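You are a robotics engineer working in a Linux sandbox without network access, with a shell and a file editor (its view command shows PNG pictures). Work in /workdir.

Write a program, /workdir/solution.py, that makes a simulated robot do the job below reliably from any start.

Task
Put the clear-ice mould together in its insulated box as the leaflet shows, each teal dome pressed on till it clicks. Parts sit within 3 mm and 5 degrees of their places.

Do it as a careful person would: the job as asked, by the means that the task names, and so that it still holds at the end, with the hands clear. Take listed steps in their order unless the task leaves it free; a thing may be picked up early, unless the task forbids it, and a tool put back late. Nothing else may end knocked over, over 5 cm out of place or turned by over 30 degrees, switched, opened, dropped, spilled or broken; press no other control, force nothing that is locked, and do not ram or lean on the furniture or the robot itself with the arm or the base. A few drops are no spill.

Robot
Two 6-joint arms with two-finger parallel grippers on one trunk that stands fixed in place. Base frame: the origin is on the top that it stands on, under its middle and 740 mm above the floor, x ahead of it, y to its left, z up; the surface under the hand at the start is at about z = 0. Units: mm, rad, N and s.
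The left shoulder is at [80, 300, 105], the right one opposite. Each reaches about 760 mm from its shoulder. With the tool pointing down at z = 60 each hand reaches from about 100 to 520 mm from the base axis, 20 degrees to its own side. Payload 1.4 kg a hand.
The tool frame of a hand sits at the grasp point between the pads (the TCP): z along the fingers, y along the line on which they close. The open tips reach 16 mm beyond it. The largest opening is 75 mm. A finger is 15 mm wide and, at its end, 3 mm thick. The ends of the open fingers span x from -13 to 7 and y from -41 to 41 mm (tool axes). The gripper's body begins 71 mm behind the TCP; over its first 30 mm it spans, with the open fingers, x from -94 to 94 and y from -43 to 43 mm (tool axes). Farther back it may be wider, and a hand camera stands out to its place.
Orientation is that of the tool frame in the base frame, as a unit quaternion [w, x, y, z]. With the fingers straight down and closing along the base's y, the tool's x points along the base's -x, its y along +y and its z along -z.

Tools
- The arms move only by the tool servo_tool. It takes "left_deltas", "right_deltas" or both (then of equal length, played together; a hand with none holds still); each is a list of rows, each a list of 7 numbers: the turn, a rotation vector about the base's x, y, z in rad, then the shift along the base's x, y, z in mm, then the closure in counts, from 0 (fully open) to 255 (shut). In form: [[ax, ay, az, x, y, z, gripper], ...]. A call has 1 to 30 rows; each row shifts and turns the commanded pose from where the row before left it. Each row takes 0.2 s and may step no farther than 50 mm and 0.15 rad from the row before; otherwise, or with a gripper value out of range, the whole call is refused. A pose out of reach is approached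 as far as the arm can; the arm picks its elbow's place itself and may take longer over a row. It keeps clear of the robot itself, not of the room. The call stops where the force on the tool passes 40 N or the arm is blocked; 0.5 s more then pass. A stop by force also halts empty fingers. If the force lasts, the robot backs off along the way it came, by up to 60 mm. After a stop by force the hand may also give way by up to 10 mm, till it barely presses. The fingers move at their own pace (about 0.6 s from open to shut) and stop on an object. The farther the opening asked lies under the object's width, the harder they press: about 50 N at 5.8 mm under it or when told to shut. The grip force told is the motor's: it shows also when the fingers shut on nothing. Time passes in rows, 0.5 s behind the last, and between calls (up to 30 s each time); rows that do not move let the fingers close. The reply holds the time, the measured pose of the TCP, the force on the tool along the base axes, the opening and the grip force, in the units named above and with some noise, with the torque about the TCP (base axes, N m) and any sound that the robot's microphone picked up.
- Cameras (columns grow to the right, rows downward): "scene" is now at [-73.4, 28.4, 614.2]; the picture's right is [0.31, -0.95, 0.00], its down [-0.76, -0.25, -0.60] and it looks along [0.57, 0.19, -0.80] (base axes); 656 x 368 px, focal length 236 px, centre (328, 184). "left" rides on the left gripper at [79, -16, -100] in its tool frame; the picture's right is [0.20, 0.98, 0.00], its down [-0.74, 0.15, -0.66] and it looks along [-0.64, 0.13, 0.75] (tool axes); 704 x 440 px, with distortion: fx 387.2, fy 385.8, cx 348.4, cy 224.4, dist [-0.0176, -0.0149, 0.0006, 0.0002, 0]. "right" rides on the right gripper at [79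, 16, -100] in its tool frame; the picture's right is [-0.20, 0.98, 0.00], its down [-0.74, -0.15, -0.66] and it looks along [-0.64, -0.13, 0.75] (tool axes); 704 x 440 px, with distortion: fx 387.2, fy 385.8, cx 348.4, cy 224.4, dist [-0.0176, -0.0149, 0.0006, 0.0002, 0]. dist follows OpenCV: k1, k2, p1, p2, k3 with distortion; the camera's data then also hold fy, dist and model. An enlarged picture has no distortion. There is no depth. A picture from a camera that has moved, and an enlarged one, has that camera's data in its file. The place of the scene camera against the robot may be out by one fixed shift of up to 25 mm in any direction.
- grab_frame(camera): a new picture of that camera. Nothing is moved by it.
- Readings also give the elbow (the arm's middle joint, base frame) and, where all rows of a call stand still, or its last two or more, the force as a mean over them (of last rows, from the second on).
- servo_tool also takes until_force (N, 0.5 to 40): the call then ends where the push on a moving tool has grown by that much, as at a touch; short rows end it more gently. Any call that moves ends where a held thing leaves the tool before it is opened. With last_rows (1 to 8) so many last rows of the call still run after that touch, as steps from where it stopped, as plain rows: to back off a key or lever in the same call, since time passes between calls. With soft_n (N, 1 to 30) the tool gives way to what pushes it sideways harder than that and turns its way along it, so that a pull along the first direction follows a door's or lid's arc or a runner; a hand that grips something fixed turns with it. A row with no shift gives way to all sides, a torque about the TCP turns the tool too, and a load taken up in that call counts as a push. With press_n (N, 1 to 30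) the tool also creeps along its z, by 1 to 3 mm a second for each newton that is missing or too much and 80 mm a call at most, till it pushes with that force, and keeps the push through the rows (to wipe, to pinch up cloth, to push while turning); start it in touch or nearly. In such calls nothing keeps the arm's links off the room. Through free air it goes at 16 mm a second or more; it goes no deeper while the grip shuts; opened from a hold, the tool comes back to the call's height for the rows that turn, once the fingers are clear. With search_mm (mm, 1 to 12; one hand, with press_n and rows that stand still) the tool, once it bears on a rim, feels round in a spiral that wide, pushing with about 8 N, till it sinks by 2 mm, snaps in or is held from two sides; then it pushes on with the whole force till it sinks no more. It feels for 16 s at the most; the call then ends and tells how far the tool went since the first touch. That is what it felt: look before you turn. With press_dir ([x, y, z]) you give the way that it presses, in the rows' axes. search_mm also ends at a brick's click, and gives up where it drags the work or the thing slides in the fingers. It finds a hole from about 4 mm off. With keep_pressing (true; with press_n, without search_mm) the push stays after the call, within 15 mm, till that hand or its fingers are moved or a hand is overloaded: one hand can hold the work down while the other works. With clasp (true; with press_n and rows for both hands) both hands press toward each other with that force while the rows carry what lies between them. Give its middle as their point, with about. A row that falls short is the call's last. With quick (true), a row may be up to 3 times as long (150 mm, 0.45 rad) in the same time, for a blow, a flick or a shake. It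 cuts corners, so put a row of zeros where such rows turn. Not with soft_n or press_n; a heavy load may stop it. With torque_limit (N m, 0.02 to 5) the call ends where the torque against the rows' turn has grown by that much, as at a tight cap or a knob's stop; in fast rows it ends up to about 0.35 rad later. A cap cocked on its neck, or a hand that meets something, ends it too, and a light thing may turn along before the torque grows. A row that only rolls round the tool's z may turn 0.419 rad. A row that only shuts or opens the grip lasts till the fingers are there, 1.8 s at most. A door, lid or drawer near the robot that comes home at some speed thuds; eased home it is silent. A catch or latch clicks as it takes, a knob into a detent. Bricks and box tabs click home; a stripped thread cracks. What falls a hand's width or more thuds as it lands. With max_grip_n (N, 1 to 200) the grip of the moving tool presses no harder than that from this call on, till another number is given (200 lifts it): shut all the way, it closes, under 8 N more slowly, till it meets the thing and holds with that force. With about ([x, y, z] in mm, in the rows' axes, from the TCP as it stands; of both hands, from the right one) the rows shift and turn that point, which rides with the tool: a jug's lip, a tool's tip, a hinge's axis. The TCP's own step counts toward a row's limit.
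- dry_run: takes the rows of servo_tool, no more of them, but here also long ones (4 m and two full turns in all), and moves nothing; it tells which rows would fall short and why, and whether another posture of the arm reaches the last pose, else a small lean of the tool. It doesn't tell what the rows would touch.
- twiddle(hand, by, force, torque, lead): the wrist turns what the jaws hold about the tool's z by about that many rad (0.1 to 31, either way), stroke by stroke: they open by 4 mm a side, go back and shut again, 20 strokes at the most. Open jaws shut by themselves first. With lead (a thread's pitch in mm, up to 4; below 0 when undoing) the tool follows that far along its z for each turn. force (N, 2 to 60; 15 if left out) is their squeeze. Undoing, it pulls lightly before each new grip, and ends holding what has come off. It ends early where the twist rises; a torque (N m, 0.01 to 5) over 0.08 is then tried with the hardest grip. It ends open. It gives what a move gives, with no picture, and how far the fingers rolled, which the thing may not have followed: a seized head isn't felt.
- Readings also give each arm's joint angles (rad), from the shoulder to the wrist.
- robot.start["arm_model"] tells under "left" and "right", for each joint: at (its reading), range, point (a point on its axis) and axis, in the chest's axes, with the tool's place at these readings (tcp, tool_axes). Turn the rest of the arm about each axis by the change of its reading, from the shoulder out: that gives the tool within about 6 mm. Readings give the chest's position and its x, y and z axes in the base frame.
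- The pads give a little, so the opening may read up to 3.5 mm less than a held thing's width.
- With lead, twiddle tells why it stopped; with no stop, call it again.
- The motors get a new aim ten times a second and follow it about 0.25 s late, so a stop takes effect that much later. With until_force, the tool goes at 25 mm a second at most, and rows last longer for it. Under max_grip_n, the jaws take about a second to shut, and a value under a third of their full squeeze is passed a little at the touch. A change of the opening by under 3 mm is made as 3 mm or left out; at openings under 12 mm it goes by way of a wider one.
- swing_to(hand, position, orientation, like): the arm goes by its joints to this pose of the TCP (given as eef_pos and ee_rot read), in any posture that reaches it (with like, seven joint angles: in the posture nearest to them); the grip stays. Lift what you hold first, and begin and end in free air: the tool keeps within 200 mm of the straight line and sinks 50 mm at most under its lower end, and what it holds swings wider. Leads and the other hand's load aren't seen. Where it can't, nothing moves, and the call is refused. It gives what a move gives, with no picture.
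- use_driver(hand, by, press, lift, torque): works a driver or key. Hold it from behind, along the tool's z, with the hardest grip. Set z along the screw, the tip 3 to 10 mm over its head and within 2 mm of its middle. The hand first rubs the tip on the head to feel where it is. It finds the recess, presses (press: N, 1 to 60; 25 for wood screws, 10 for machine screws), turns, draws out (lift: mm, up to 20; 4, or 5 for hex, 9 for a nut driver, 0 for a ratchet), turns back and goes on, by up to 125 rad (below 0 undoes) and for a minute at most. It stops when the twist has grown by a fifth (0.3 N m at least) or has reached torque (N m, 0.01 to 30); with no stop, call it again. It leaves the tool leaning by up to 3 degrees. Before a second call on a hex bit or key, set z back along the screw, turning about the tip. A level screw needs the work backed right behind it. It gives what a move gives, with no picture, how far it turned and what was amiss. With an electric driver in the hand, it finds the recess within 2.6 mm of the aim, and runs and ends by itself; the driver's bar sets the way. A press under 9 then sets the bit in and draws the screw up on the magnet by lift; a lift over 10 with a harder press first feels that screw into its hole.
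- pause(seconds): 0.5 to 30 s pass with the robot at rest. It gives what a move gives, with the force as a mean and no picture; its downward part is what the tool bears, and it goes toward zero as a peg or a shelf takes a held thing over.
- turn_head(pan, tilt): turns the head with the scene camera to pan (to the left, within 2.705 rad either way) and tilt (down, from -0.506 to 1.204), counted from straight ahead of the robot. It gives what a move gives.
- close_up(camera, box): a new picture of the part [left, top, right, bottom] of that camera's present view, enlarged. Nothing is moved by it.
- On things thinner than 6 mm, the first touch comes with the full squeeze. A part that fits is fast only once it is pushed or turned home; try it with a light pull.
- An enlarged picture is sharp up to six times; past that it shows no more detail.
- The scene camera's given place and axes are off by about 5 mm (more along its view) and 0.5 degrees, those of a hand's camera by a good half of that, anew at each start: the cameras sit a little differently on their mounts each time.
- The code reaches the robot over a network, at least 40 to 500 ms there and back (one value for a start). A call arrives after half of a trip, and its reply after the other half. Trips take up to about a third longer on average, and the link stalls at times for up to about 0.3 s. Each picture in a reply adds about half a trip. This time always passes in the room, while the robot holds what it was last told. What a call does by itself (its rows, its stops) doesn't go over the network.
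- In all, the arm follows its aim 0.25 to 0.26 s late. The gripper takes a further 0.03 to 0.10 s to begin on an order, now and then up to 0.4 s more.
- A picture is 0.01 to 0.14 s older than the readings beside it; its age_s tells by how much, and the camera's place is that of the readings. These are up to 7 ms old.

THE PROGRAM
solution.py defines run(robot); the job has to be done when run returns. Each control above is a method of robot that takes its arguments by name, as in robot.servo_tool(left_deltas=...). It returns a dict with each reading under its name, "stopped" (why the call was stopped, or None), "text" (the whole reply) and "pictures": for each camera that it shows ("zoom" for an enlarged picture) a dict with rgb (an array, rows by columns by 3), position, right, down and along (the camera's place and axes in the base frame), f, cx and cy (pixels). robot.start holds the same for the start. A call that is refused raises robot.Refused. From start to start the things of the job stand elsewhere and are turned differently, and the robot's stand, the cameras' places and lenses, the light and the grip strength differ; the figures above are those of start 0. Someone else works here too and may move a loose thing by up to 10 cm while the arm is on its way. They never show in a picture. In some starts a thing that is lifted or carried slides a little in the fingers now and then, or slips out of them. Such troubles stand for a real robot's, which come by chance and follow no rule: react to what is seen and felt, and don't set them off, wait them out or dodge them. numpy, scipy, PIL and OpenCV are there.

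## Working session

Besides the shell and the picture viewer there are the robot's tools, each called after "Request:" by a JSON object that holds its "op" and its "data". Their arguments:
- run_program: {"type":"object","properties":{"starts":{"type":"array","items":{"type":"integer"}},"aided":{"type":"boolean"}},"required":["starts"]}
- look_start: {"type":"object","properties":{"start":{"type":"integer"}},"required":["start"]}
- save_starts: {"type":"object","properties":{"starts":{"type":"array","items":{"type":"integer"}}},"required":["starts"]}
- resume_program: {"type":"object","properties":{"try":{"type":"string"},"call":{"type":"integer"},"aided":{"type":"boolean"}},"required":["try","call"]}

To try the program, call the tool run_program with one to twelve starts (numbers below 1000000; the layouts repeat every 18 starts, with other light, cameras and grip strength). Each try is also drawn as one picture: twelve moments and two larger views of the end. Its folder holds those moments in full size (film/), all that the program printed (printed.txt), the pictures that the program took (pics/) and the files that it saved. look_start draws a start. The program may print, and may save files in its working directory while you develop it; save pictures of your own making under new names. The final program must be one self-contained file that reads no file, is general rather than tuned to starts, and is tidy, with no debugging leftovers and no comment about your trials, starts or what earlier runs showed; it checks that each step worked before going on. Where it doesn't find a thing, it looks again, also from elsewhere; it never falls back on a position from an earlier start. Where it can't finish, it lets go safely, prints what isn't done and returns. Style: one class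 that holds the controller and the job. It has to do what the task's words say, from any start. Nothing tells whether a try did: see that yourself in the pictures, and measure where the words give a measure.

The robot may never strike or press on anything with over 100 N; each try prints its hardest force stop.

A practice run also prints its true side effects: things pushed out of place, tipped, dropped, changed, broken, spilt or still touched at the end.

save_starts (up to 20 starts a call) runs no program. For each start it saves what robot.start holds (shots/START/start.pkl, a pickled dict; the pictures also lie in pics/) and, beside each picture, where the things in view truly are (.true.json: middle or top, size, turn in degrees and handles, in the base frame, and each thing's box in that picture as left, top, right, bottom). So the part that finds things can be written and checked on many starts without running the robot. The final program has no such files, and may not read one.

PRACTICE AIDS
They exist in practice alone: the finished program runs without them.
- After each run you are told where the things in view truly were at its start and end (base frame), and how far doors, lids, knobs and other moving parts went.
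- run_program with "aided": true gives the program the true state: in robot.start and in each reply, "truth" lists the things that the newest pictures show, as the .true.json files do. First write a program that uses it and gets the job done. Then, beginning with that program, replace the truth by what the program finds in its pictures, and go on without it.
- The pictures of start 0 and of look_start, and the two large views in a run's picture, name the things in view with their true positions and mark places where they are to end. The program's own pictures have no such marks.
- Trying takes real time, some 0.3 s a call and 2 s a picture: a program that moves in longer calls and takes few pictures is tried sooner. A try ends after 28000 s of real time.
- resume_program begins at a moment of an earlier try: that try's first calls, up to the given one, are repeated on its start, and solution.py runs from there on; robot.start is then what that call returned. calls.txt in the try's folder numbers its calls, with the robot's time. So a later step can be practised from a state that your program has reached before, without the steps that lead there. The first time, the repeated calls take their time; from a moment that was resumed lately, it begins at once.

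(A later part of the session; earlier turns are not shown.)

View /workdir/pics/m.png

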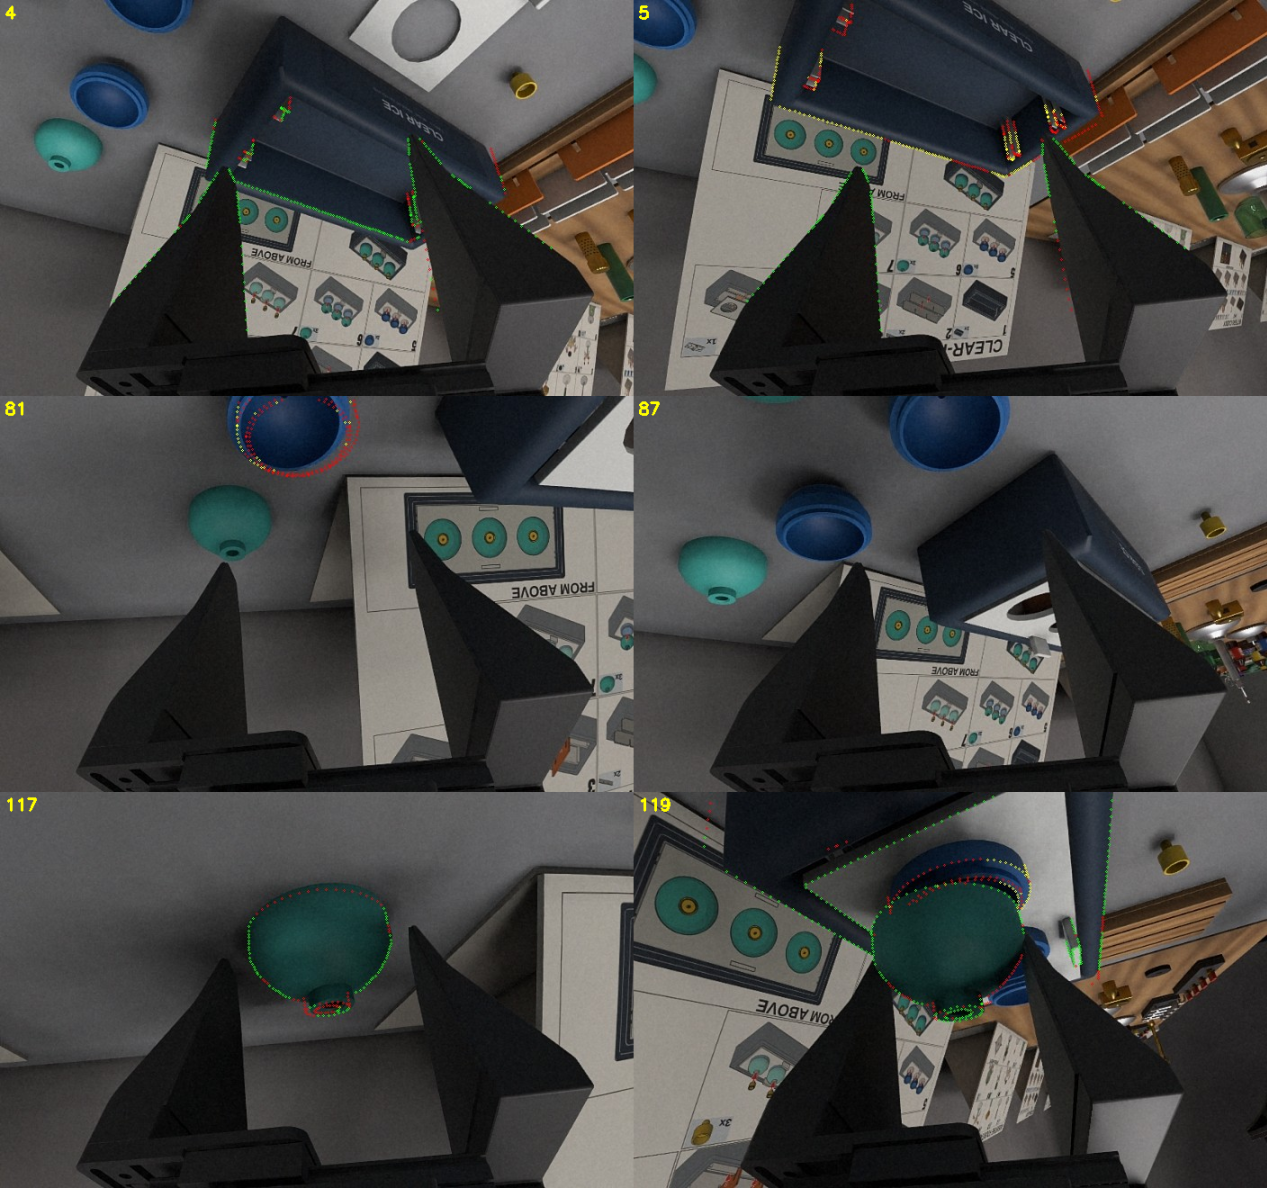

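```bash
cd /workdir; wc -l src/*.py; cat src/a_kin.py src/b_shapes.py
```

```text
  193 src/a_kin.py
  196 src/b_shapes.py
  248 src/c_vision.py
   81 src/d_parts.py
  809 src/e_job.py
 1527 total
"""Puts the clear-ice mould together: long baffles, short baffles, deck, cups, domes and vents.

Every part is found in the pictures, and its edges are fitted to a model of its shape. One Kalman filter holds
the places of the parts together with the errors of the arms and the cameras. Units: mm, rad and N.
"""
import time
from contextlib import suppress
from itertools import permutations
from types import SimpleNamespace as Record

import cv2
import numpy as np
from scipy import ndimage
from scipy.spatial import ConvexHull
from scipy.spatial.transform import Rotation

X, Y, Z = np.eye(3)


# ---------------------------------------------------------------- poses

def rot(vector):
    vector = np.asarray(vector, float)
    angle, K = norm(vector)[..., None, None] / np.pi, np.cross(np.eye(3), vector[..., None, :])
    return np.eye(3) + np.sinc(angle) * K + np.sinc(angle / 2) ** 2 / 2 * K @ K


def spin(axis, angle):
    return rot(np.multiply.outer(angle, axis))


def rotvec(T):
    return Rotation.from_matrix(T[:3, :3]).as_rotvec()


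def pose(R=np.eye(3), p=(0, 0, 0)):
    T = np.zeros(np.broadcast_shapes(np.shape(R)[:-2], np.shape(p)[:-1]) + (4, 4))
    T[..., :3, :3], T[..., :3, 3], T[..., 3, 3] = R, p, 1
    return T


def shift(p):
    return pose(p=p)


def twist(x):
    return pose(rot(x[:3]), x[3:])


def inv(T):
    return np.linalg.inv(T)


def apply(T, points):
    return np.asarray(points, float) @ np.swapaxes(T[..., :3, :3], -1, -2) + (T[..., None, :3, 3] if T.ndim > 2 else T[:3, 3])


def adjoint(T):
    R = T[:3, :3]
    return np.block([[R, np.zeros((3, 3))], [np.cross(T[:3, 3], R.T).T, R]])


def norm(v):
    return np.linalg.norm(v, axis=-1)


def unit(v):
    return np.asarray(v, float) / np.maximum(norm(v), 1e-9)[..., None]


def ortho(M):
    u, _, vt = np.linalg.svd(M)
    return u @ vt


def smooth(s):
    s = np.clip(s, 0, 1)
    return s * s * (3 - 2 * s)


def heading(T):
    return np.arctan2(T[1, 0], T[0, 0])


def lean(T):
    return np.arccos(np.clip(T[2, 2], -1, 1))


# ---------------------------------------------------------------- the arms

DOWN = np.diag([-1., 1, -1])
SIDE = {'left': 1, 'right': -1}
JOINT_ZERO = np.array([0, 0, 1, 1, 1, 0]) * np.pi / 2
JOINT_SIGN = {'left': np.array([-1, 1, 1, 1, 1, 1]), 'right': np.array([1, 1, 1, 1, -1, -1])}
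JOINT_AXES = np.array([Z, Y, Y, Y, X, Z])
LINKS = np.array([[20, 0, 105], [0, 0, 264], [245, 0, 60], [0, 0, -74], [0, 0, 0], [-44, 0, -166.3]])
PAD = np.array([0, 0, 11.])                                     # where the pads take hold, in the tool's frame
STIFFNESS = np.array([80e3, 80e3, 80e3, 10e3, 10e3, 10e3])      # N mm / rad
FRICTION = np.array([5.5, 6, 14, 12, 11, 9]) / 1000             # rad that a joint trails its command,
LOAD_FRICTION = np.array([0, 1.7, 0, 0, 0, 0]) / 1000           # and more for each N m that it bears
DROOP = np.array([0, -3, -3, 0, 0, 0]) / 1000


def other_hand(hand):
    return 'left' if hand == 'right' else 'right'


def camera_mount(hand):
    k = SIDE[hand]
    return pose(ortho([[.2026 * k, -.7384, -.6432], [.9793, .153 * k, .1328 * k], [0, -.6568, .7541]]), (78.7, -16.3 * k, -100))


def shoulder(hand):
    return np.array([60., 300 * SIDE[hand], 0])


def forward(hand, q):
    """The tool's pose, and a point on each joint's axis and that axis, for one posture or many."""
    R, p, points, axes = np.eye(3), shoulder(hand) + np.zeros(q.shape[:-1] + (1,)), [], []
    for j in range(6):
        R = R @ spin(JOINT_AXES[j], q[..., j])
        points.append(p)
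        axes.append(R @ JOINT_AXES[j])
        p = p + R @ LINKS[j]
    return pose(R @ DOWN, p), np.stack(points, -2), np.stack(axes, -2)


def inverse(hand, T):
    """The joint angles for one tool pose or many; the elbow is straight where it is out of reach."""
    R = T[..., :3, :3] @ DOWN
    wrist = T[..., :3, 3] - R @ LINKS[5] - shoulder(hand)
    pan = np.arctan2(wrist[..., 1], wrist[..., 0])
    M = spin(Z, -pan) @ R
    pitch = np.arctan2(M[..., 0, 2], M[..., 2, 2])
    out = norm(wrist[..., :2]) - LINKS[3, 2] * np.sin(pitch) - LINKS[0, 0]
    up = wrist[..., 2] - LINKS[3, 2] * np.cos(pitch) - LINKS[0, 2]
    upper, fore = norm(LINKS[1:3])
    bend = np.arccos(np.clip((out ** 2 + up ** 2 - upper ** 2 - fore ** 2) / (2 * upper * fore), -1, 1))
    lift = np.arctan2(out, up) - np.arctan2(fore * np.sin(bend), upper + fore * np.cos(bend))
    elbow = bend - np.arctan2(LINKS[2, 0], LINKS[2, 2])
    return np.stack([pan, lift, elbow, pitch - lift - elbow, -np.arcsin(np.clip(M[..., 1, 2], -1, 1)),
                     np.arctan2(M[..., 1, 0], M[..., 1, 1])], -1)


def tool_turn(azimuth, tilt):
    """Fingers down, then tilted to point toward the azimuth; they close along a level line."""
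    return spin(Z, azimuth) @ spin(Y, -np.asarray(tilt)) @ DOWN


def gravity_load(T, points, axes):
    """The torque of the arm's weight on each joint, in N m."""
    centres = np.concatenate([(points[..., 1:3, :] + points[..., 2:4, :]) / 2, points[..., 4:5, :], apply(T, [(0, 0, -110)])], -2)
    weights = np.triu(np.ones((6, 4)), -1) * [12, 10, 5, 9] / 1000
    levers = weights @ centres - weights.sum(1)[:, None] * points
    return (np.cross(levers, -Z) * axes).sum(-1)


def wrist_reach(hand, q):
    return ((forward(hand, q)[1][..., 4, :] - shoulder(hand)) * (spin(Z, q[..., 0]) @ X)).sum(-1)


def raised(hand, q, height):
    """The posture with the tool raised by the shoulder joint alone."""
    return q - np.multiply.outer(height / norm(forward(hand, q)[0][..., :2, 3] - forward(hand, q)[1][..., 1, :2]), np.eye(6)[1])


def yielding(hand, q, force):
    """How far the joints' command has to lie beyond the posture for the pads to push with this force."""
    T, points, axes = forward(hand, q)
    return np.cross(axes, apply(T, [PAD]) - points) @ force / STIFFNESS


def hardest_press(hand, q):
    """The downward force from which on the command would lie so far off that the arm counts as blocked."""
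    give = forward(hand, q + yielding(hand, q, -20 * Z))[0][..., :3, 3] - forward(hand, q)[0][..., :3, 3]
    return 20 * 130 / norm(give)


def hand_spheres(hand, gap):
    """The gripper as spheres: centre in the tool's frame, radius, and the clearance that it would like."""
    edges = [(5.7, 0, 16), (5.7, 2.6, 16), (-5.5, 0, 15.6), (-5.5, 2.6, 15.6), (5.8, 5, 2), (-18, 0, 1.4), (-18, 4, 1.4),
             (5.9, 0, -11.6), (5.9, 7.5, -11.6), (-30, 8, -16), (6.2, 12, -24), (6, 0, -30), (6, 18, -38), (-47, 0, -39), (-47, 20, -39)]
    fingers = [(x, k * (gap / 2 + y), z, .5, 2.5) for x, y, z in edges for k in (-1, 1)]
    roots = [(x, k * (gap / 2 + 18), -63, 17, 8) for x in (-6, -36, -66) for k in (-1, 1)]
    body = [(x, y, -96, 30, 12) for x in (-15, -70) for y in (-20, 20)] + [(-44, 0, -130, 42, 12), (-44, 0, -170, 46, 12)]
    camera = [(x, y * SIDE[hand], z, 10, 12) for x, z in ((90, -94), (101, -106), (68, -112), (38, -100)) for y in (-33, -16, 1)]
    return np.array(fingers + roots + body + camera)


def link_spheres(points):
    """The centres of spheres of 42 mm along the upper arm (the first four), the forearm and the wrist."""
    return np.stack([points[..., j, :] * (1 - t) + points[..., j + 1, :] * t for j in (1, 2) for t in (.25, .5, .75, 1)]
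                    + [points[..., 4, :]], -2)


# ---------------------------------------------------------------- shapes
# An edge is a point, its tangent and the normals of the two faces that meet there. A solid is a set of half-spaces.
# The tone tells whether a shape is stronger (1) or weaker (-1) in its colour than what lies behind it, or either (0).

def line(a, b, n1, n2, step=3.):
    d = np.subtract(b, a, dtype=float)
    n = max(1, int(norm(d) / step + .537))
    edges = np.tile([a, unit(d), unit(n1), unit(n2)], (n, 1, 1))
    edges[:, 0] += np.outer((np.arange(n) + .5) / n, d)
    return edges


def circle(n):
    return spin(Z, (np.arange(n) + .3) * 2 * np.pi / n) @ X


def ring(centre, r, n1, n2):
    out = circle(int(24 + r // 10 * 16))
    return np.stack([centre + r * out, np.cross(Z, out), unit(n1[0] * out + n1[1] * Z), unit(n2[0] * out + n2[1] * Z)], 1)


def prism(profile, axes, low, high, step=3.):
    """The edges of a counter-clockwise profile in the first two axes, drawn out along the third."""
    basis = np.eye(3)[list(axes)]
    d = np.roll(profile, -1, 0) - profile
    normals, p, w = np.c_[d[:, 1], -d[:, 0]] @ basis[:2], profile @ basis[:2], basis[2]
    edges = []
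    for i in range(len(p)):
        edges += [line(p[i] + h * w, p[(i + 1) % len(p)] + h * w, normals[i], n, step) for h, n in ((low, -w), (high, w))]
        if d[i - 1, 0] * d[i, 1] > d[i - 1, 1] * d[i, 0]:
            edges.append(line(p[i] + low * w, p[i] + high * w, normals[i - 1], normals[i], step))
    return np.concatenate(edges)


def hull(points):
    planes = ConvexHull(points).equations
    return planes[np.unique(planes.round(4), axis=0, return_index=True)[1]]


def corners(xs, ys, zs):
    return np.array([(x, y, z) for x in xs for y in ys for z in zs], float)


def block(xs, ys, zs):
    return hull(corners(xs, ys, zs))


def drum(*profile):
    return hull(np.concatenate([(r - .15) * circle(20) + z * Z for r, z in profile]))


def shape(colour, tone, edges, solids, lathe=np.zeros((0, 4))):
    tones = np.concatenate([np.full(len(e), t) for e, t in zip(edges, np.broadcast_to(tone, len(edges)))])
    return Record(colour=colour, tones=tones, edges=np.concatenate(edges), solids=solids, lathe=lathe)


def turned_shape(colour, profile, solids):
    """A body of revolution, from its (radius, height) profile, which runs up the outside."""
    p = np.array(profile, float)
    d = np.diff(p, axis=0)
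    normals = unit(np.c_[d[:, 1], -d[:, 0]])
    rings = [ring(p[i, 1] * Z, p[i, 0], normals[i - 1], normals[i])
             for i in range(1, len(d)) if d[i - 1, 0] * d[i, 1] > d[i - 1, 1] * d[i, 0]]
    lathe = [(*(p[i] + t * d[i]), *normals[i]) for i in range(len(d)) if normals[i, 0] > .1
             for t in np.arange(.8, norm(d[i]), 1.5) / norm(d[i])]
    return shape(colour, 1, rings, solids, np.array(lathe))


def box_shape(length=135.54, width=67.57, height=77.1, bevel=4.4, wall=17.74, rib=3.27, depth=7.73, top=70.6):
    rim, solids, guides = [], [], []
    for u, v, a, b in ((X, Y, length, width), (-X, Y, length, width), (Y, X, width, length), (-Y, X, width, length)):
        for inset, z, n in ((0, height - bevel, u), (bevel, height, Z)):
            rim.append(line(u * (a - inset) - v * (b - inset) + z * Z, u * (a - inset) + v * (b - inset) + z * Z, n, u + Z, 4))
        section = ((a, 0, 0), (a, 0, height - bevel), (a - bevel, bevel, height), (a - wall + bevel, bevel, height),
                   (a - wall + .8, 0, height - bevel), (a - wall + .8, 0, 0))
        solids.append(hull([u * p + k * v * (b - q) + z * Z for k in (-1, 1) for p, q, z in section]))
    for i, j, _ in corners((-1, 1), (-1, 1), (0,)):
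        rim.append(line((i * length, j * width, 8), (i * length, j * width, height - bevel - 2), i * X, j * Y, 4))
    section = np.array([(2.5, 15), (2.5 + rib, 15), (2.5 + rib, top), (1.44 + rib, top), (2.5, top - 3.9)])
    for end, row, k in corners((-1, 1), (-31, 31), (-1, 1)):
        ends = sorted((end * (length - wall - depth), end * (length - wall)))
        profile = (section * (k, 1) + (row, 0))[::int(k)]
        edges = prism(profile, (1, 2, 0), *ends, 2)
        guides.append(edges[edges[:, 0, 2] > 23])
        solids.append(hull([(x, *p) for p in profile for x in ends]))
    return shape('light', [-1] * len(rim) + [1] * len(guides), rim + guides, solids)


def baffle_shape(colour, tone, length, pitch, slotted_top, gap=2.55, bevel=1.4, mouth=1.5, depth=28.8):
    slot = [(gap + mouth, 56), (gap, 56 - mouth), (gap, 56 - depth)]
    slot += [(-x, z) for x, z in slot[::-1]]
    end = [(length - bevel, 0), (length, bevel), (length, 56 - bevel), (length - bevel, 56)]
    profile = np.array(end + [(c + x, z) for c in (pitch, -pitch) for x, z in slot] + [(-x, z) for x, z in end[::-1]])
    spans = ((-length, -pitch - gap), (gap - pitch, pitch - gap), (pitch + gap, length))
    solids = [block((a + .2, b - .2), (-2, 2), (1, 55)) for a, b in spans]
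    solids.append(block((-length, length), (-2, 2), (1, 56 - depth) if slotted_top else (depth, 55)))
    if not slotted_top:
        profile = (profile * (1, -1) + (0, 56))[::-1]
    return shape(colour, tone, [prism(profile, (0, 2, 1), -2, 2, 2.5)], solids)


def deck_shape(length=117., width=48.85, pitch=78.08, r=27.6, tab=15.5, inner=41.42, outer=45.57, top=26.):
    plate = prism(np.array([(-length, -width), (length, -width), (length, width), (-length, width)]), (0, 1, 2), 0, 6)
    holes = [ring(k * pitch * X + 6 * Z, r, (0, 1), (-1, 0)) for k in (-1, 0, 1)]
    sides = ((inner, outer), (-outer, -inner))
    tabs = [prism(np.array([(-tab, a), (tab, a), (tab, b), (-tab, b)]), (0, 1, 2), 6, top, 2) for a, b in sides]
    return shape('light', 0, [e[e[:, 0, 2] > 5.9] for e in (plate, *holes)] + [e[e[:, 0, 2] > 7] for e in tabs],
                 [block((-tab, tab), side, (6, top)) for side in sides] + [block((-length, length), (-width, width), (0, 6))])


def cup_shape():
    bowl = [(15.6, 0), (21.45, 4), (26, 10), (30, 18.8), (30, 28)]
    return turned_shape('blue', [(0, 0), *bowl, (25.66, 28), (25.66, 32), (24.1, 32), (23, 24)], [drum(*bowl), drum((25.66, 28), (25.66, 32))])


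def dome_shape():
    cap = [(29.9, 0), (29.9, 11), (27.7, 16), (23.9, 21), (18.3, 26), (9, 29.5)]
    return turned_shape('teal', [(0, 0), *cap, (9, 36), (5.15, 36), (4.8, 33)], [drum(*cap), drum((9, 29.5), (9, 36))])


def vent_shape():
    stem = [(2.6, 0), (3.7, 1.8), (3.7, 10.9)]
    return turned_shape('yellow', [(0, 0), *stem, (9, 10.9), (9, 25), (7.54, 25), (7.54, 16)], [drum((9, 10.9), (9, 25))])


FINGER_INNER = np.array([[4.93, 0, 15.69], [-5.49, 0, 15.6], [-18.05, 0, 1.42], [-46.85, 0, -39.28]])
FINGER_OUTER = np.array([[5.72, 2.59, 16.03], [5.85, 7.45, -11.62], [6.17, 12.2, -23.67], [6., 24.77, -53.23]])


def finger(gap, k, points):
    return (points + gap / 2 * Y) * (1, k, 1)


def finger_shape(gap):
    edges = []
    for k in (-1, 1):
        inner, outer = finger(gap, k, FINGER_INNER), finger(gap, k, FINGER_OUTER)
        edges += [line(.88 * a + .12 * b, .12 * a + .88 * b, -k * Y, np.cross(Y, b - a), norm(b - a) / 13) for a, b in zip(inner, inner[1:])]
        edges += [line(.85 * a + .15 * b, .15 * a + .85 * b, X, (-.6, k, 0), norm(b - a) / 14) for a, b in zip(outer, outer[1:])]
    return shape('light', -1, edges, [])


def gripper_solids(gap):
    """What hides things of the gripper, a little on the large side, in the tool's frame."""
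    tip = np.r_[FINGER_INNER[:3], FINGER_OUTER[:2], [[5.8, 0, -11.6], [-6, 3, 16], [-25, 6, -8]]]
    root = np.r_[FINGER_INNER[2:], FINGER_OUTER[1:], [[6, 0, -11.6], [6, 0, -64], [8, 34, -64], [-50, 20, -42], [-80, 0, -64], [-80, 30, -64]]]
    grow = corners((-.8, .8), (-.5, .8), (-.8, .8))
    solids = [hull(finger(gap, k, (points[:, None] + grow).reshape(-1, 3))) for k in (-1, 1) for points in (tip, root)]
    return solids + [block((-90, 10), (-48, 48), (-105, -60))]


def moved(T, solids):
    back = inv(T)
    return [planes @ back for planes in solids]


def hidden(points, eye, solids):
    out = np.zeros(len(points), bool)
    for planes in solids:
        a, b = points @ planes[:, :3].T + planes[:, 3], planes[:, :3] @ eye + planes[:, 3]
        with np.errstate(all='ignore'):
            t = a / (a - b)
        enter, leave = np.where((a > 0) & (b <= 0), t, 0).max(1), np.where((a <= 0) & (b > 0), t, 1).min(1)
        out |= (enter < leave) & ~((a > 0) & (b > 0)).any(1)
    return out


def outline(form, eye, up):
    """The silhouette of a shape, and the creases round its bright top faces, as seen from the eye.
    The inner edges of a round body, which lie in front of the body itself, are marked, as they are often faint."""
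    P, D, N1, N2 = form.edges.transpose(1, 0, 2)
    view = unit(eye - P)
    f1, f2 = (N1 * view).sum(1), (N2 * view).sum(1)
    crease = (f1 > 0) & (f2 > 0)
    first = np.where(crease, N1 @ up > N2 @ up, f1 > 0)[:, None]
    face, other = np.where(first, N1, N2), np.where(first, N2, N1)
    inward = np.cross(face, D)
    inward *= -np.sign((inward * other).sum(1))[:, None]
    top = face @ up > .6
    seen = np.where(crease, (form.tones >= 0) & top & ((face - other) @ up > .6) & ((face * view).sum(1) > .08),
                    np.maximum(f1, f2) > .03)
    tone = np.where(crease | top & (form.tones == 0), 1, form.tones)

    r, z, nr, nz = np.tile(form.lathe, (2, 1)).T
    cosine = (nr * r - nz * (eye[2] - z)) / (nr * norm(eye[:2]) + 1e-9)
    a = np.arctan2(eye[1], eye[0]) + np.repeat([1, -1], len(form.lathe)) * np.arccos(np.clip(cosine, -1, 1))
    Q, N = np.c_[r * np.cos(a), r * np.sin(a), z], np.c_[nr * np.cos(a), nr * np.sin(a), nz]
    seen = np.r_[seen, np.abs(cosine) < .98]
    beside, inner = np.r_[P + .3 * (N1 + N2), Q + .6 * N], np.zeros(len(seen), bool)
    seen[seen] = ~hidden(beside[seen], eye, form.solids)
    if len(Q):
        inner[seen] = hidden(3 * beside[seen] - 2 * eye, eye, form.solids)
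    return Record(points=np.r_[P, Q], along=np.r_[D, unit(np.cross(N, eye - Q))], inward=np.r_[inward, -N], seen=seen, inner=inner,
                  crease=np.r_[crease, np.zeros(len(Q), bool)], tone=np.r_[tone, np.ones(len(Q))])
```

```bash
cd /workdir; cat src/c_vision.py src/d_parts.py
```

```text
# ---------------------------------------------------------------- pictures

COLOURS = {'light': (.33, .34, .33), 'teal': (-1, .6, .4), 'blue': (-1, 0, 1), 'yellow': (-.3, 1.2, -1.2), 'orange': (1.3, -1.6, 0)}


def picture(camera, data):
    axes = ortho(np.array([data['right'], data['down'], data['along']], float).T)
    return Record(camera=camera, rgb=data['rgb'], size=np.array(data['rgb'].shape[1::-1]), told=pose(axes, data['position']),
                  f=np.array([data['f'], data.get('fy', data['f'])]), centre=np.array([data['cx'], data['cy']]) - .5,
                  dist=np.array(data.get('dist', np.zeros(5))), planes={})


def plane(pic, colour):
    if colour not in pic.planes:
        pic.planes[colour] = cv2.GaussianBlur(pic.rgb.astype(np.float32) @ np.float32(COLOURS[colour]), (0, 0), .7)
    return pic.planes[colour]


def project(pic, points):
    x, y = np.moveaxis(points[..., :2] / np.maximum(points[..., 2:], 1), -1, 0)
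    k1, k2, p1, p2, _ = pic.dist
    r2 = np.minimum(x * x + y * y, 2)
    gain = 1 + k1 * r2 + k2 * r2 * r2
    bent = np.stack([x * gain + 2 * p1 * x * y + p2 * (r2 + 2 * x * x), y * gain + p1 * (r2 + 2 * y * y) + 2 * p2 * x * y], -1)
    return bent * pic.f + pic.centre


def in_view(pic, points, border=3):
    uv = project(pic, points)
    return (points[..., 2] > 20) & (uv > border).all(-1) & (uv < pic.size - 1 - border).all(-1)


def sample(image, uv):
    uv = uv.astype(np.float32)
    return cv2.remap(image, uv[..., 0], uv[..., 1], cv2.INTER_LINEAR, borderMode=cv2.BORDER_REPLICATE)


def trace(pic, form, T, cover):
    """The visible outline of a shape whose pose in the camera is T, thinned out evenly in the picture."""
    o = outline(form, inv(T)[:3, 3], pic.told[2, :3] @ T[:3, :3])
    C = apply(T, o.points)
    uv = project(pic, C)
    step = project(pic, apply(T, o.points + .2 * o.along)) - uv
    normal = unit(np.c_[step[:, 1], -step[:, 0]])
    normal *= -np.sign((normal * (project(pic, apply(T, o.points + .2 * o.inward)) - uv)).sum(1))[:, None]
    seen = o.seen & in_view(pic, C) & (norm(step) * C[:, 2] > .03 * pic.f[0])
    seen[seen] = ~hidden(C[seen], np.zeros(3), cover)
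    i = np.flatnonzero(seen)
    i = i[np.sort(np.unique(np.c_[uv[i] // 3, np.round(normal[i] * 1.2)], axis=0, return_index=True)[1])]
    return Record(index=i, points=o.points[i], uv=uv[i], normal=normal[i], tone=o.tone[i], weight=np.where(o.inner[i], .35, 1),
                  colour=np.where(o.crease[i], 'light', form.colour), sigma=np.hypot(.45, .12 * pic.f[0] / C[i, 2]))


def find_edges(pic, t, reach):
    """Adds to a trace the three best edges across each of its points."""
    offsets = np.arange(-reach - 1, reach + 1.01, .5)
    slope = np.zeros((len(t.uv), len(offsets)), np.float32)
    for colour in set(t.colour):
        k = t.colour == colour
        normal = t.normal[k, None]
        for side, way, _ in corners((-1.2, 0, 1.2), (-1, 1), (0,)):
            at = t.uv[k, None] + side * normal[..., ::-1] * (-1, 1) + (offsets + .6 * way)[:, None] * normal
            slope[k] -= way / 3.6 * sample(plane(pic, colour), at)
    slope = np.where(t.tone[:, None] == 0, np.abs(slope), slope * t.tone[:, None])
    a, b, c = slope[:, :-2], slope[:, 1:-1], slope[:, 2:]
    peak = np.where((b >= a) & (b > c) & (b > 1.6), b, 0)
    peak[peak < .2 * peak.max(1, keepdims=True)] = 0
    best = np.argsort(-peak, 1)[:, :3]
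    t.strength, skew, curve = (np.take_along_axis(m, best, 1) for m in (peak, a - c, a - 2 * b + c))
    t.found = offsets[1:-1][best] + .25 * skew / np.minimum(curve, -1e-6) * (t.strength > 0)


def misfit(pic, t, T, soft):
    """How far each point lies from its edge (px), its weight, and the derivative by a twist of the shape."""
    C = apply(T, t.points)
    error = ((project(pic, C) - t.uv) * t.normal).sum(1)[:, None] - t.found
    scale = np.hypot(soft, 2 * t.sigma)
    best = (np.sqrt(t.strength) / (1 + (error / scale[:, None]) ** 2)).argmax(1)[:, None]
    error, strength = (np.take_along_axis(m, best, 1)[:, 0] for m in (error, t.strength))
    weight = np.minimum(strength / 5, 1) / (1 + (1.6 * error / scale) ** 2) ** 2 / (t.sigma ** 2 + soft ** 2 / 4)
    t.hit = (strength > 0) & (np.abs(error) < 2.2 * t.sigma)
    m = t.normal * pic.f / C[:, 2:]
    G = np.c_[m, -(m * C[:, :2]).sum(1) / C[:, 2]] @ T[:3, :3]
    return error, weight, np.c_[np.cross(t.points, G), G]


def point_motion(pic, T, points, root):
    """How the points move in the picture with each of the twists in root."""
    uv = project(pic, apply(T, points))
    return np.stack([project(pic, apply(T @ twist(.01 * x), points)) - uv for x in root.T], -1) / .01


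def coarse_guesses(pic, t, motion, count):
    """The best of many trial poses, laid out along the ways in which the outline is least certain."""
    across = (motion * t.normal[..., None]).sum(1)
    _, spread, ways = np.linalg.svd(motion.reshape(-1, 6) / np.sqrt(len(across)), full_matrices=False)
    cell = max(2., spread[0] / 7, (spread[:3].prod() / 60) ** (1 / 3))
    grids = [np.arange(-n, n + 1) * cell / s for s in spread[:4] for n in [int(3.3 * s / cell)]]
    trials = np.stack(np.meshgrid(*grids), -1).reshape(-1, 4)
    trials = trials[norm(trials) < 3.4] @ ways[:4]
    keep = np.arange(0, len(across), len(across) // 140 + 1)
    score = np.zeros(len(trials))
    for colour in set(t.colour[keep]):
        k = keep[t.colour[keep] == colour]
        image = cv2.GaussianBlur(plane(pic, colour), (0, 0), .45 * cell)
        slopes = np.dstack([cv2.Sobel(image, -1, 1, 0), cv2.Sobel(image, -1, 0, 1)]) * cell / 16
        at = t.uv[k, None] + np.einsum('pij,tj->pti', motion[k], trials)
        g = np.concatenate([sample(slopes, at[:, i:i + 20000]) for i in range(0, len(trials), 20000)], 1)
        size = norm(g)
        agree = -(g * t.normal[k, None]).sum(-1) / (size + 1e-6)
        agree = np.where(t.tone[k, None] == 0, np.abs(agree), np.maximum(agree * t.tone[k, None], 0))
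        score += (agree ** 6 * size / (size + 4) * ((at > 0) & (at < pic.size)).all(-1)).sum(0)
    score *= 1 - .012 * norm(trials) ** 2
    guesses = []
    for _ in range(count):
        guesses.append(trials[score.argmax()])
        score[norm((trials - guesses[-1]) @ ways.T * spread) < 2.5 * cell] = 0
    return guesses, cell


def fit_outline(pic, form, T, covariance, cover):
    """Fits the pose T of a shape in the camera to the picture. The prior is the covariance of a twist of the shape.

    Returns the share of the outline that was found and, if any was, the twist and its covariance in units of the prior's root.
    """
    root = np.linalg.cholesky(covariance)
    t = trace(pic, form, T, cover)
    fits = [Record(share=0, hits=0, points=len(t.uv), u=np.zeros(6))]
    if len(t.uv) < 12:
        return fits[0]
    motion = point_motion(pic, T, t.points, root)
    doubt = np.sqrt((motion ** 2).sum() / len(t.uv))
    gain = max(1, np.sqrt(pic.f[0] / 400))
    guesses, first = [np.zeros(6)], 3 * doubt + 3
    if doubt > 2.5:
        guesses, cell = coarse_guesses(pic, t, motion, 3)
        first = 2.5 * cell + 2
    for u in guesses:
        for reach in [r for r in (first, first / 2) if r > 5 * gain] + [4 * gain, 2.5 * gain]:
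            t = trace(pic, form, T @ twist(root @ u), cover)
            if len(t.uv) < 12:
                break
            find_edges(pic, t, reach)
            for soft in reach * np.array([.6, .45, .3, .2, .1]) * (reach > 3 * gain):
                error, weight, J = misfit(pic, t, T @ twist(root @ u), soft)
                J, weight = J @ root, weight * min(.3, 50 / len(weight))
                information = np.eye(6) + J.T @ (weight[:, None] * J)
                u = u - np.linalg.solve(information, u + J.T @ (weight * error))
        if len(t.uv) >= 12 and t.hit.sum() >= 16 and u @ u < 30:
            fits.append(Record(share=np.average(t.hit, weights=t.weight), hits=t.hit.sum(), points=len(t.uv), u=u,
                               covariance=inv(information), root=root, trace=t))
    return max(fits, key=lambda fit: fit.hits * fit.share * (1 - .015 * fit.u @ fit.u))


def tints(pic):
    """Each pixel's log brightness and its tint, log(red / green) + i log(blue / green), both against the grey table's."""
    logs = np.log(pic.rgb.astype(np.float32) + 8)
    chroma = logs[..., 0] - logs[..., 1] + 1j * (logs[..., 2] - logs[..., 1])
    grey = (np.abs(chroma) < .15) & (pic.rgb[..., 1] > 70)
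    grey.flat[0] = True
    return logs[..., 1] - np.median(logs[..., 1][grey]), chroma - chroma[grey].mean()


def likeness(pic, tint):
    """How much each pixel has of a tint. The tint 0 is white."""
    light, chroma = tints(pic)
    if tint == 0:
        return np.clip((light - .15) / .25, 0, 1) * np.exp(-(np.abs(chroma) / .2) ** 2)
    ratio = chroma / tint
    return np.clip(np.minimum(ratio.real / .3 - 1, 5.5 - ratio.real / .4), 0, 1) * np.exp(-(ratio.imag * abs(tint) / .13) ** 2)


CELL = 10.
VOXELS = np.stack(np.meshgrid(np.arange(-100, 860, CELL), np.arange(-760, 860, CELL), np.arange(5, 150, CELL), indexing='ij'), -1)


def not_table(pic):
    """Marks the pixels that are darker, paler or more coloured than the table round them."""
    light, chroma = tints(pic)
    grey = (np.abs(chroma) < .15) & (np.abs(light) < .45)
    around = cv2.medianBlur(np.uint8(200 * light * grey + 128), 71) / 200 - .64
    return cv2.dilate(np.float32((light < -.55) | (light > np.minimum(around + .18, .3)) | (np.abs(chroma) > .25)), np.ones((2, 2)))


def carve(views):
    """The voxels that may be filled. A view is a picture, the camera's pose and the solids that are known to hide things."""
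    voxels = VOXELS.reshape(len(VOXELS), -1, 3)
    points = [apply(inv(camera), voxels) for _, camera, _ in views]
    seen = np.array([in_view(pic, p) for (pic, _, _), p in zip(views, points)])
    other = np.array([sample(not_table(pic), project(pic, p)) > .4 for (pic, _, _), p in zip(views, points)])
    doubtful = (seen & other).any(0)
    for shown, (_, camera, solids) in zip(seen, views):
        shown[doubtful] &= ~hidden(voxels[doubtful], camera[:3, 3], solids)
    return (seen.any(0) & (other | ~seen).all(0)).reshape(VOXELS.shape[:3])


def distance_field(filled):
    """The distance from the things that stand in the filled voxels. From above a flat thing can't be told from a tall
    one that hides as much of the table, so they are taken to be about half as tall as they might be."""
    heights = np.cumprod(filled, 2).sum(2)
    heights = np.minimum(heights, .45 * ndimage.maximum_filter(heights, 9))
    solid = np.arange(30) + .5 < heights[..., None]
    solid[0, 0, 0] = True
    return CELL * (ndimage.distance_transform_edt(~solid) - ndimage.distance_transform_edt(solid) + solid - .5)


def outside(xy, a, b, r):
    """The distance from a rectangle with the half sizes a and b, grown by r."""
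    dx, dy = np.abs(xy[..., 0]) - a, np.abs(xy[..., 1]) - b
    return np.hypot(np.maximum(dx, 0), np.maximum(dy, 0)) + np.minimum(np.maximum(dx, dy), 0) - r


def clearance(points, blocks):
    """The distance from the nearest of some upright blocks: rows of x, y, yaw, half length, half width, radius and top."""
    clear = np.full(points.shape[:-1], np.inf)
    for x, y, yaw, a, b, r, top in blocks:
        aside, above = outside((points[..., :2] - (x, y)) @ spin(Z, yaw)[:2, :2], a, b, r), points[..., 2] - top
        clear = np.minimum(clear, np.hypot(np.maximum(aside, 0), np.maximum(above, 0)) + np.minimum(np.maximum(aside, above), 0))
    return clear


def blobs(pic, camera, kind, count):
    """The likeliest poses of things of a kind, from their colour and size in a plan view. Their y points toward the robot."""
    cell = 3.
    grid = np.stack(np.meshgrid(np.arange(-60, 780, cell), np.arange(-640, 840, cell), [kind.foot + kind.middle]), -1)[:, :, 0]
    points = apply(inv(camera), grid)
    plan = sample(likeness(pic, kind.tint).astype(np.float32), project(pic, points)) * in_view(pic, points)
    a, b, r = kind.footprint
    n = int((np.hypot(a, b) + r + kind.blur + 12) / cell)
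    patch = np.stack(np.meshgrid(*[np.arange(-n, n + 1) * cell] * 2), -1)
    yaws = np.arange(0, np.pi, np.pi / 30) if a else [0.]
    scores = []
    for yaw in yaws:
        local = patch @ spin(Z, yaw)[:2, :2]
        d = outside(local, a, b, r)
        hole = np.any([norm(local - (x, 0)) < 25 for x in kind.holes] + [np.zeros(d.shape, bool)], 0)
        inner, outer = (d < 1.5) & ~hole, (d > kind.blur) & (d < kind.blur + 12) | hole
        scores.append(cv2.filter2D(plan, -1, np.float32(inner / inner.sum() - outer / outer.sum()), borderType=cv2.BORDER_CONSTANT))
    score, turn = np.max(scores, 0), np.argmax(scores, 0)
    found = []
    while len(found) < count and score.max() > .15:
        i = np.unravel_index(score.argmax(), score.shape)
        R = spin(Z, yaws[turn[i]])
        found.append(pose(R @ spin(Z, np.pi * (R[:, 1] @ grid[i] > 0)), (*grid[i][:2], kind.foot)))
        score[norm(grid - grid[i]) < .8 * a + 1.5 * r + 10] = 0
    return found


# ---------------------------------------------------------------- the parts

HOLE_PITCH = 78.08


def grips(*points, turns=(0,), tilts=(-30, 50)):
    """The tool's poses in a part's frame for a hold at these points."""
    return np.concatenate([pose(tool_turn(turn, np.radians(np.arange(*tilts, 3))), p) @ shift(-PAD) for p in points for turn in turns])


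def lying(middle, height, angle):
    """A round part tipped over by an angle toward eight sides, with its middle at this height."""
    return list(pose(spin(Z, np.arange(8) * np.pi / 4) @ spin(Y, np.radians(angle)), height * Z) @ shift(-middle * Z))


def kind(name, form, footprint, height, bulk=None, **more):
    """The footprint is (half length, half width, radius); the bulk is a list of (x, y, *footprint, top)."""
    rounded = footprint[0] == 0
    turns = pose(spin(Z, np.arange(0, 2 * np.pi, np.pi / (15 if rounded else 1))))
    plain = dict(count=3 if rounded else 1, sought=(7, .25 if rounded else .05), least=.7, foot=0, middle=height / 2, blur=8, holes=(),
                 fallen=[], squeeze=200, slack=.7, fall=4, play=(.008, .002, .003, .6, .5, .2))
    return Record(name=name, form=form, footprint=footprint, height=height, round=rounded, turns=turns,
                  bulk=np.array(bulk or [(0, 0, *footprint, height)], float), **{**plain, **more})


def extent(kind, margin):
    """Points round a part, in its frame."""
    a, b, r = kind.footprint
    return corners(np.linspace(-1, 1, int(a / 20) + 2) * (a + r + margin), np.array([-1, 1]) * (b + r + margin), (0, kind.height))


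def baffle_at(height, slant=0):
    return pose(spin(X, -np.radians(slant)), height * Z)


def deck_at(aside, height, slanted):
    """The deck with the lower edge of one corner at this height, and pushed toward that corner by so much."""
    corner = np.array([117, 48.85, 0])
    return shift(corner + (aside, aside, height)) @ pose(rot(np.radians((-4, 1.5, 0)) * slanted)) @ shift(-corner)


def backed(tools, back, upright=False):
    """The tool's poses drawn back, either straight up or halfway between that and along the fingers."""
    return shift(back * (Z if upright else unit(Z - tools[..., :3, 2]))) @ tools


# foot: its height as it is stored; width: between the pads; opening, release: of the fingers to take it and to let go;
# play: how far it may lie off its seat; fall: from how far above that it finds its own way in;
# route: its poses on the way in, against the seat, each with the height from which it is lined up and sunk there.
BOX = kind('box', box_shape(), (135.5, 67.6, 0), 77.1, tint=-.17 + .16j, blur=30, sought=(15, .07),
           bulk=[(0, k * 58.7, 135.5, 8.9, 0, 77.1) for k in (-1, 1)] + [(k * 126.6, 0, 8.9, 67.6, 0, 77.1) for k in (-1, 1)])
LONG = kind('long baffle', baffle_shape('light', 0, 117, 39.1, True), (117, 2, 0), 56, foot=6, count=2, sought=(2, .015), least=.8,
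            grips=grips((0, 0, 42), (-20, 0, 42), (20, 0, 42), (60, 0, 42)), width=4, opening=26, release=14,
            route=[(baffle_at(52, 4.5), 14), (baffle_at(26, 1.5), 0), (baffle_at(0), 0)])
SHORT = kind('short baffle', baffle_shape('orange', 1, 49, 31, False), (49, 2, 0), 56, foot=6, count=2, sought=(14, .15), middle=38, tint=.85 - 1.05j, blur=30,
             grips=grips((0, 0, 43), (15, 0, 43)), width=4, opening=26, release=16,
             route=[(baffle_at(53), 13), (baffle_at(22), 11), (baffle_at(0), 0)])
DECK = kind('deck', deck_shape(), (117, 48.9, 0), 26, middle=6, tint=0, blur=3, holes=(-HOLE_PITCH, 0, HOLE_PITCH),
            bulk=[(0, 0, 117, 48.9, 0, 6)] + [(0, k * 43.5, 15.5, 2.1, 0, 26) for k in (-1, 1)],
            grips=grips((0, 43.5, 17), turns=(0, np.pi)), width=4.1, opening=26, release=16, slack=.8, play=(.004, .002, .004, .8, .8, .3),
            route=[(deck_at(-2, 1, 1), 11), (deck_at(6, 1, 1), 0), (deck_at(5, 0, 0), 0)])
CUP = kind('cup', cup_shape(), (0, 0, 30), 32, middle=24, tint=-.8 + .5j,
           grips=grips((0, 0, 25.5)), width=60, opening=75, release=67, route=[(shift(2.5 * Z), 14)], slack=.9, squeeze=25,
           fall=8, play=(.008, .008, .001, 1, 1, .3))
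DOME = kind('dome', dome_shape(), (0, 0, 30), 36, middle=13, tint=-.79 - .07j,
            bulk=[(0, 0, 0, 0, 30, 18), (0, 0, 0, 0, 22, 28), (0, 0, 0, 0, 9, 36)],
            grips=grips((0, 0, 11)), width=60, opening=75, release=67, route=[(shift(2 * Z), 11)], slack=.6,
            play=(.004, .004, .001, .2, .2, .3))
VENT = kind('vent', vent_shape(), (0, 0, 9), 25, middle=19, tint=.22 - 1.2j, fallen=lying(19, 9, 90),
            grips=grips((0, 0, 19), tilts=(-120, 121)), width=18, opening=40, release=32, route=[(shift(0 * Z), 17)], slack=.5,
            squeeze=20, fall=6, play=(.03, .03, .001, .6, .6, .3))

# The leaflet's steps: what goes in, what carries it, and its seats on each of those.
STEPS = [(LONG, BOX, [shift((0, k * 31, 16)) for k in (-1, 1)]),
         (SHORT, BOX, [pose(spin(Z, np.pi / 2), (k * 39.1, 0, 16)) for k in (-1, 1)]),
         (DECK, BOX, [shift((0, 0, 72))]),
         (CUP, DECK, [shift((x, 0, -13)) for x in DECK.holes]),
         (DOME, CUP, [shift((0, 0, 28))]),
         (VENT, DOME, [shift((0, 0, 25.1))])]
```

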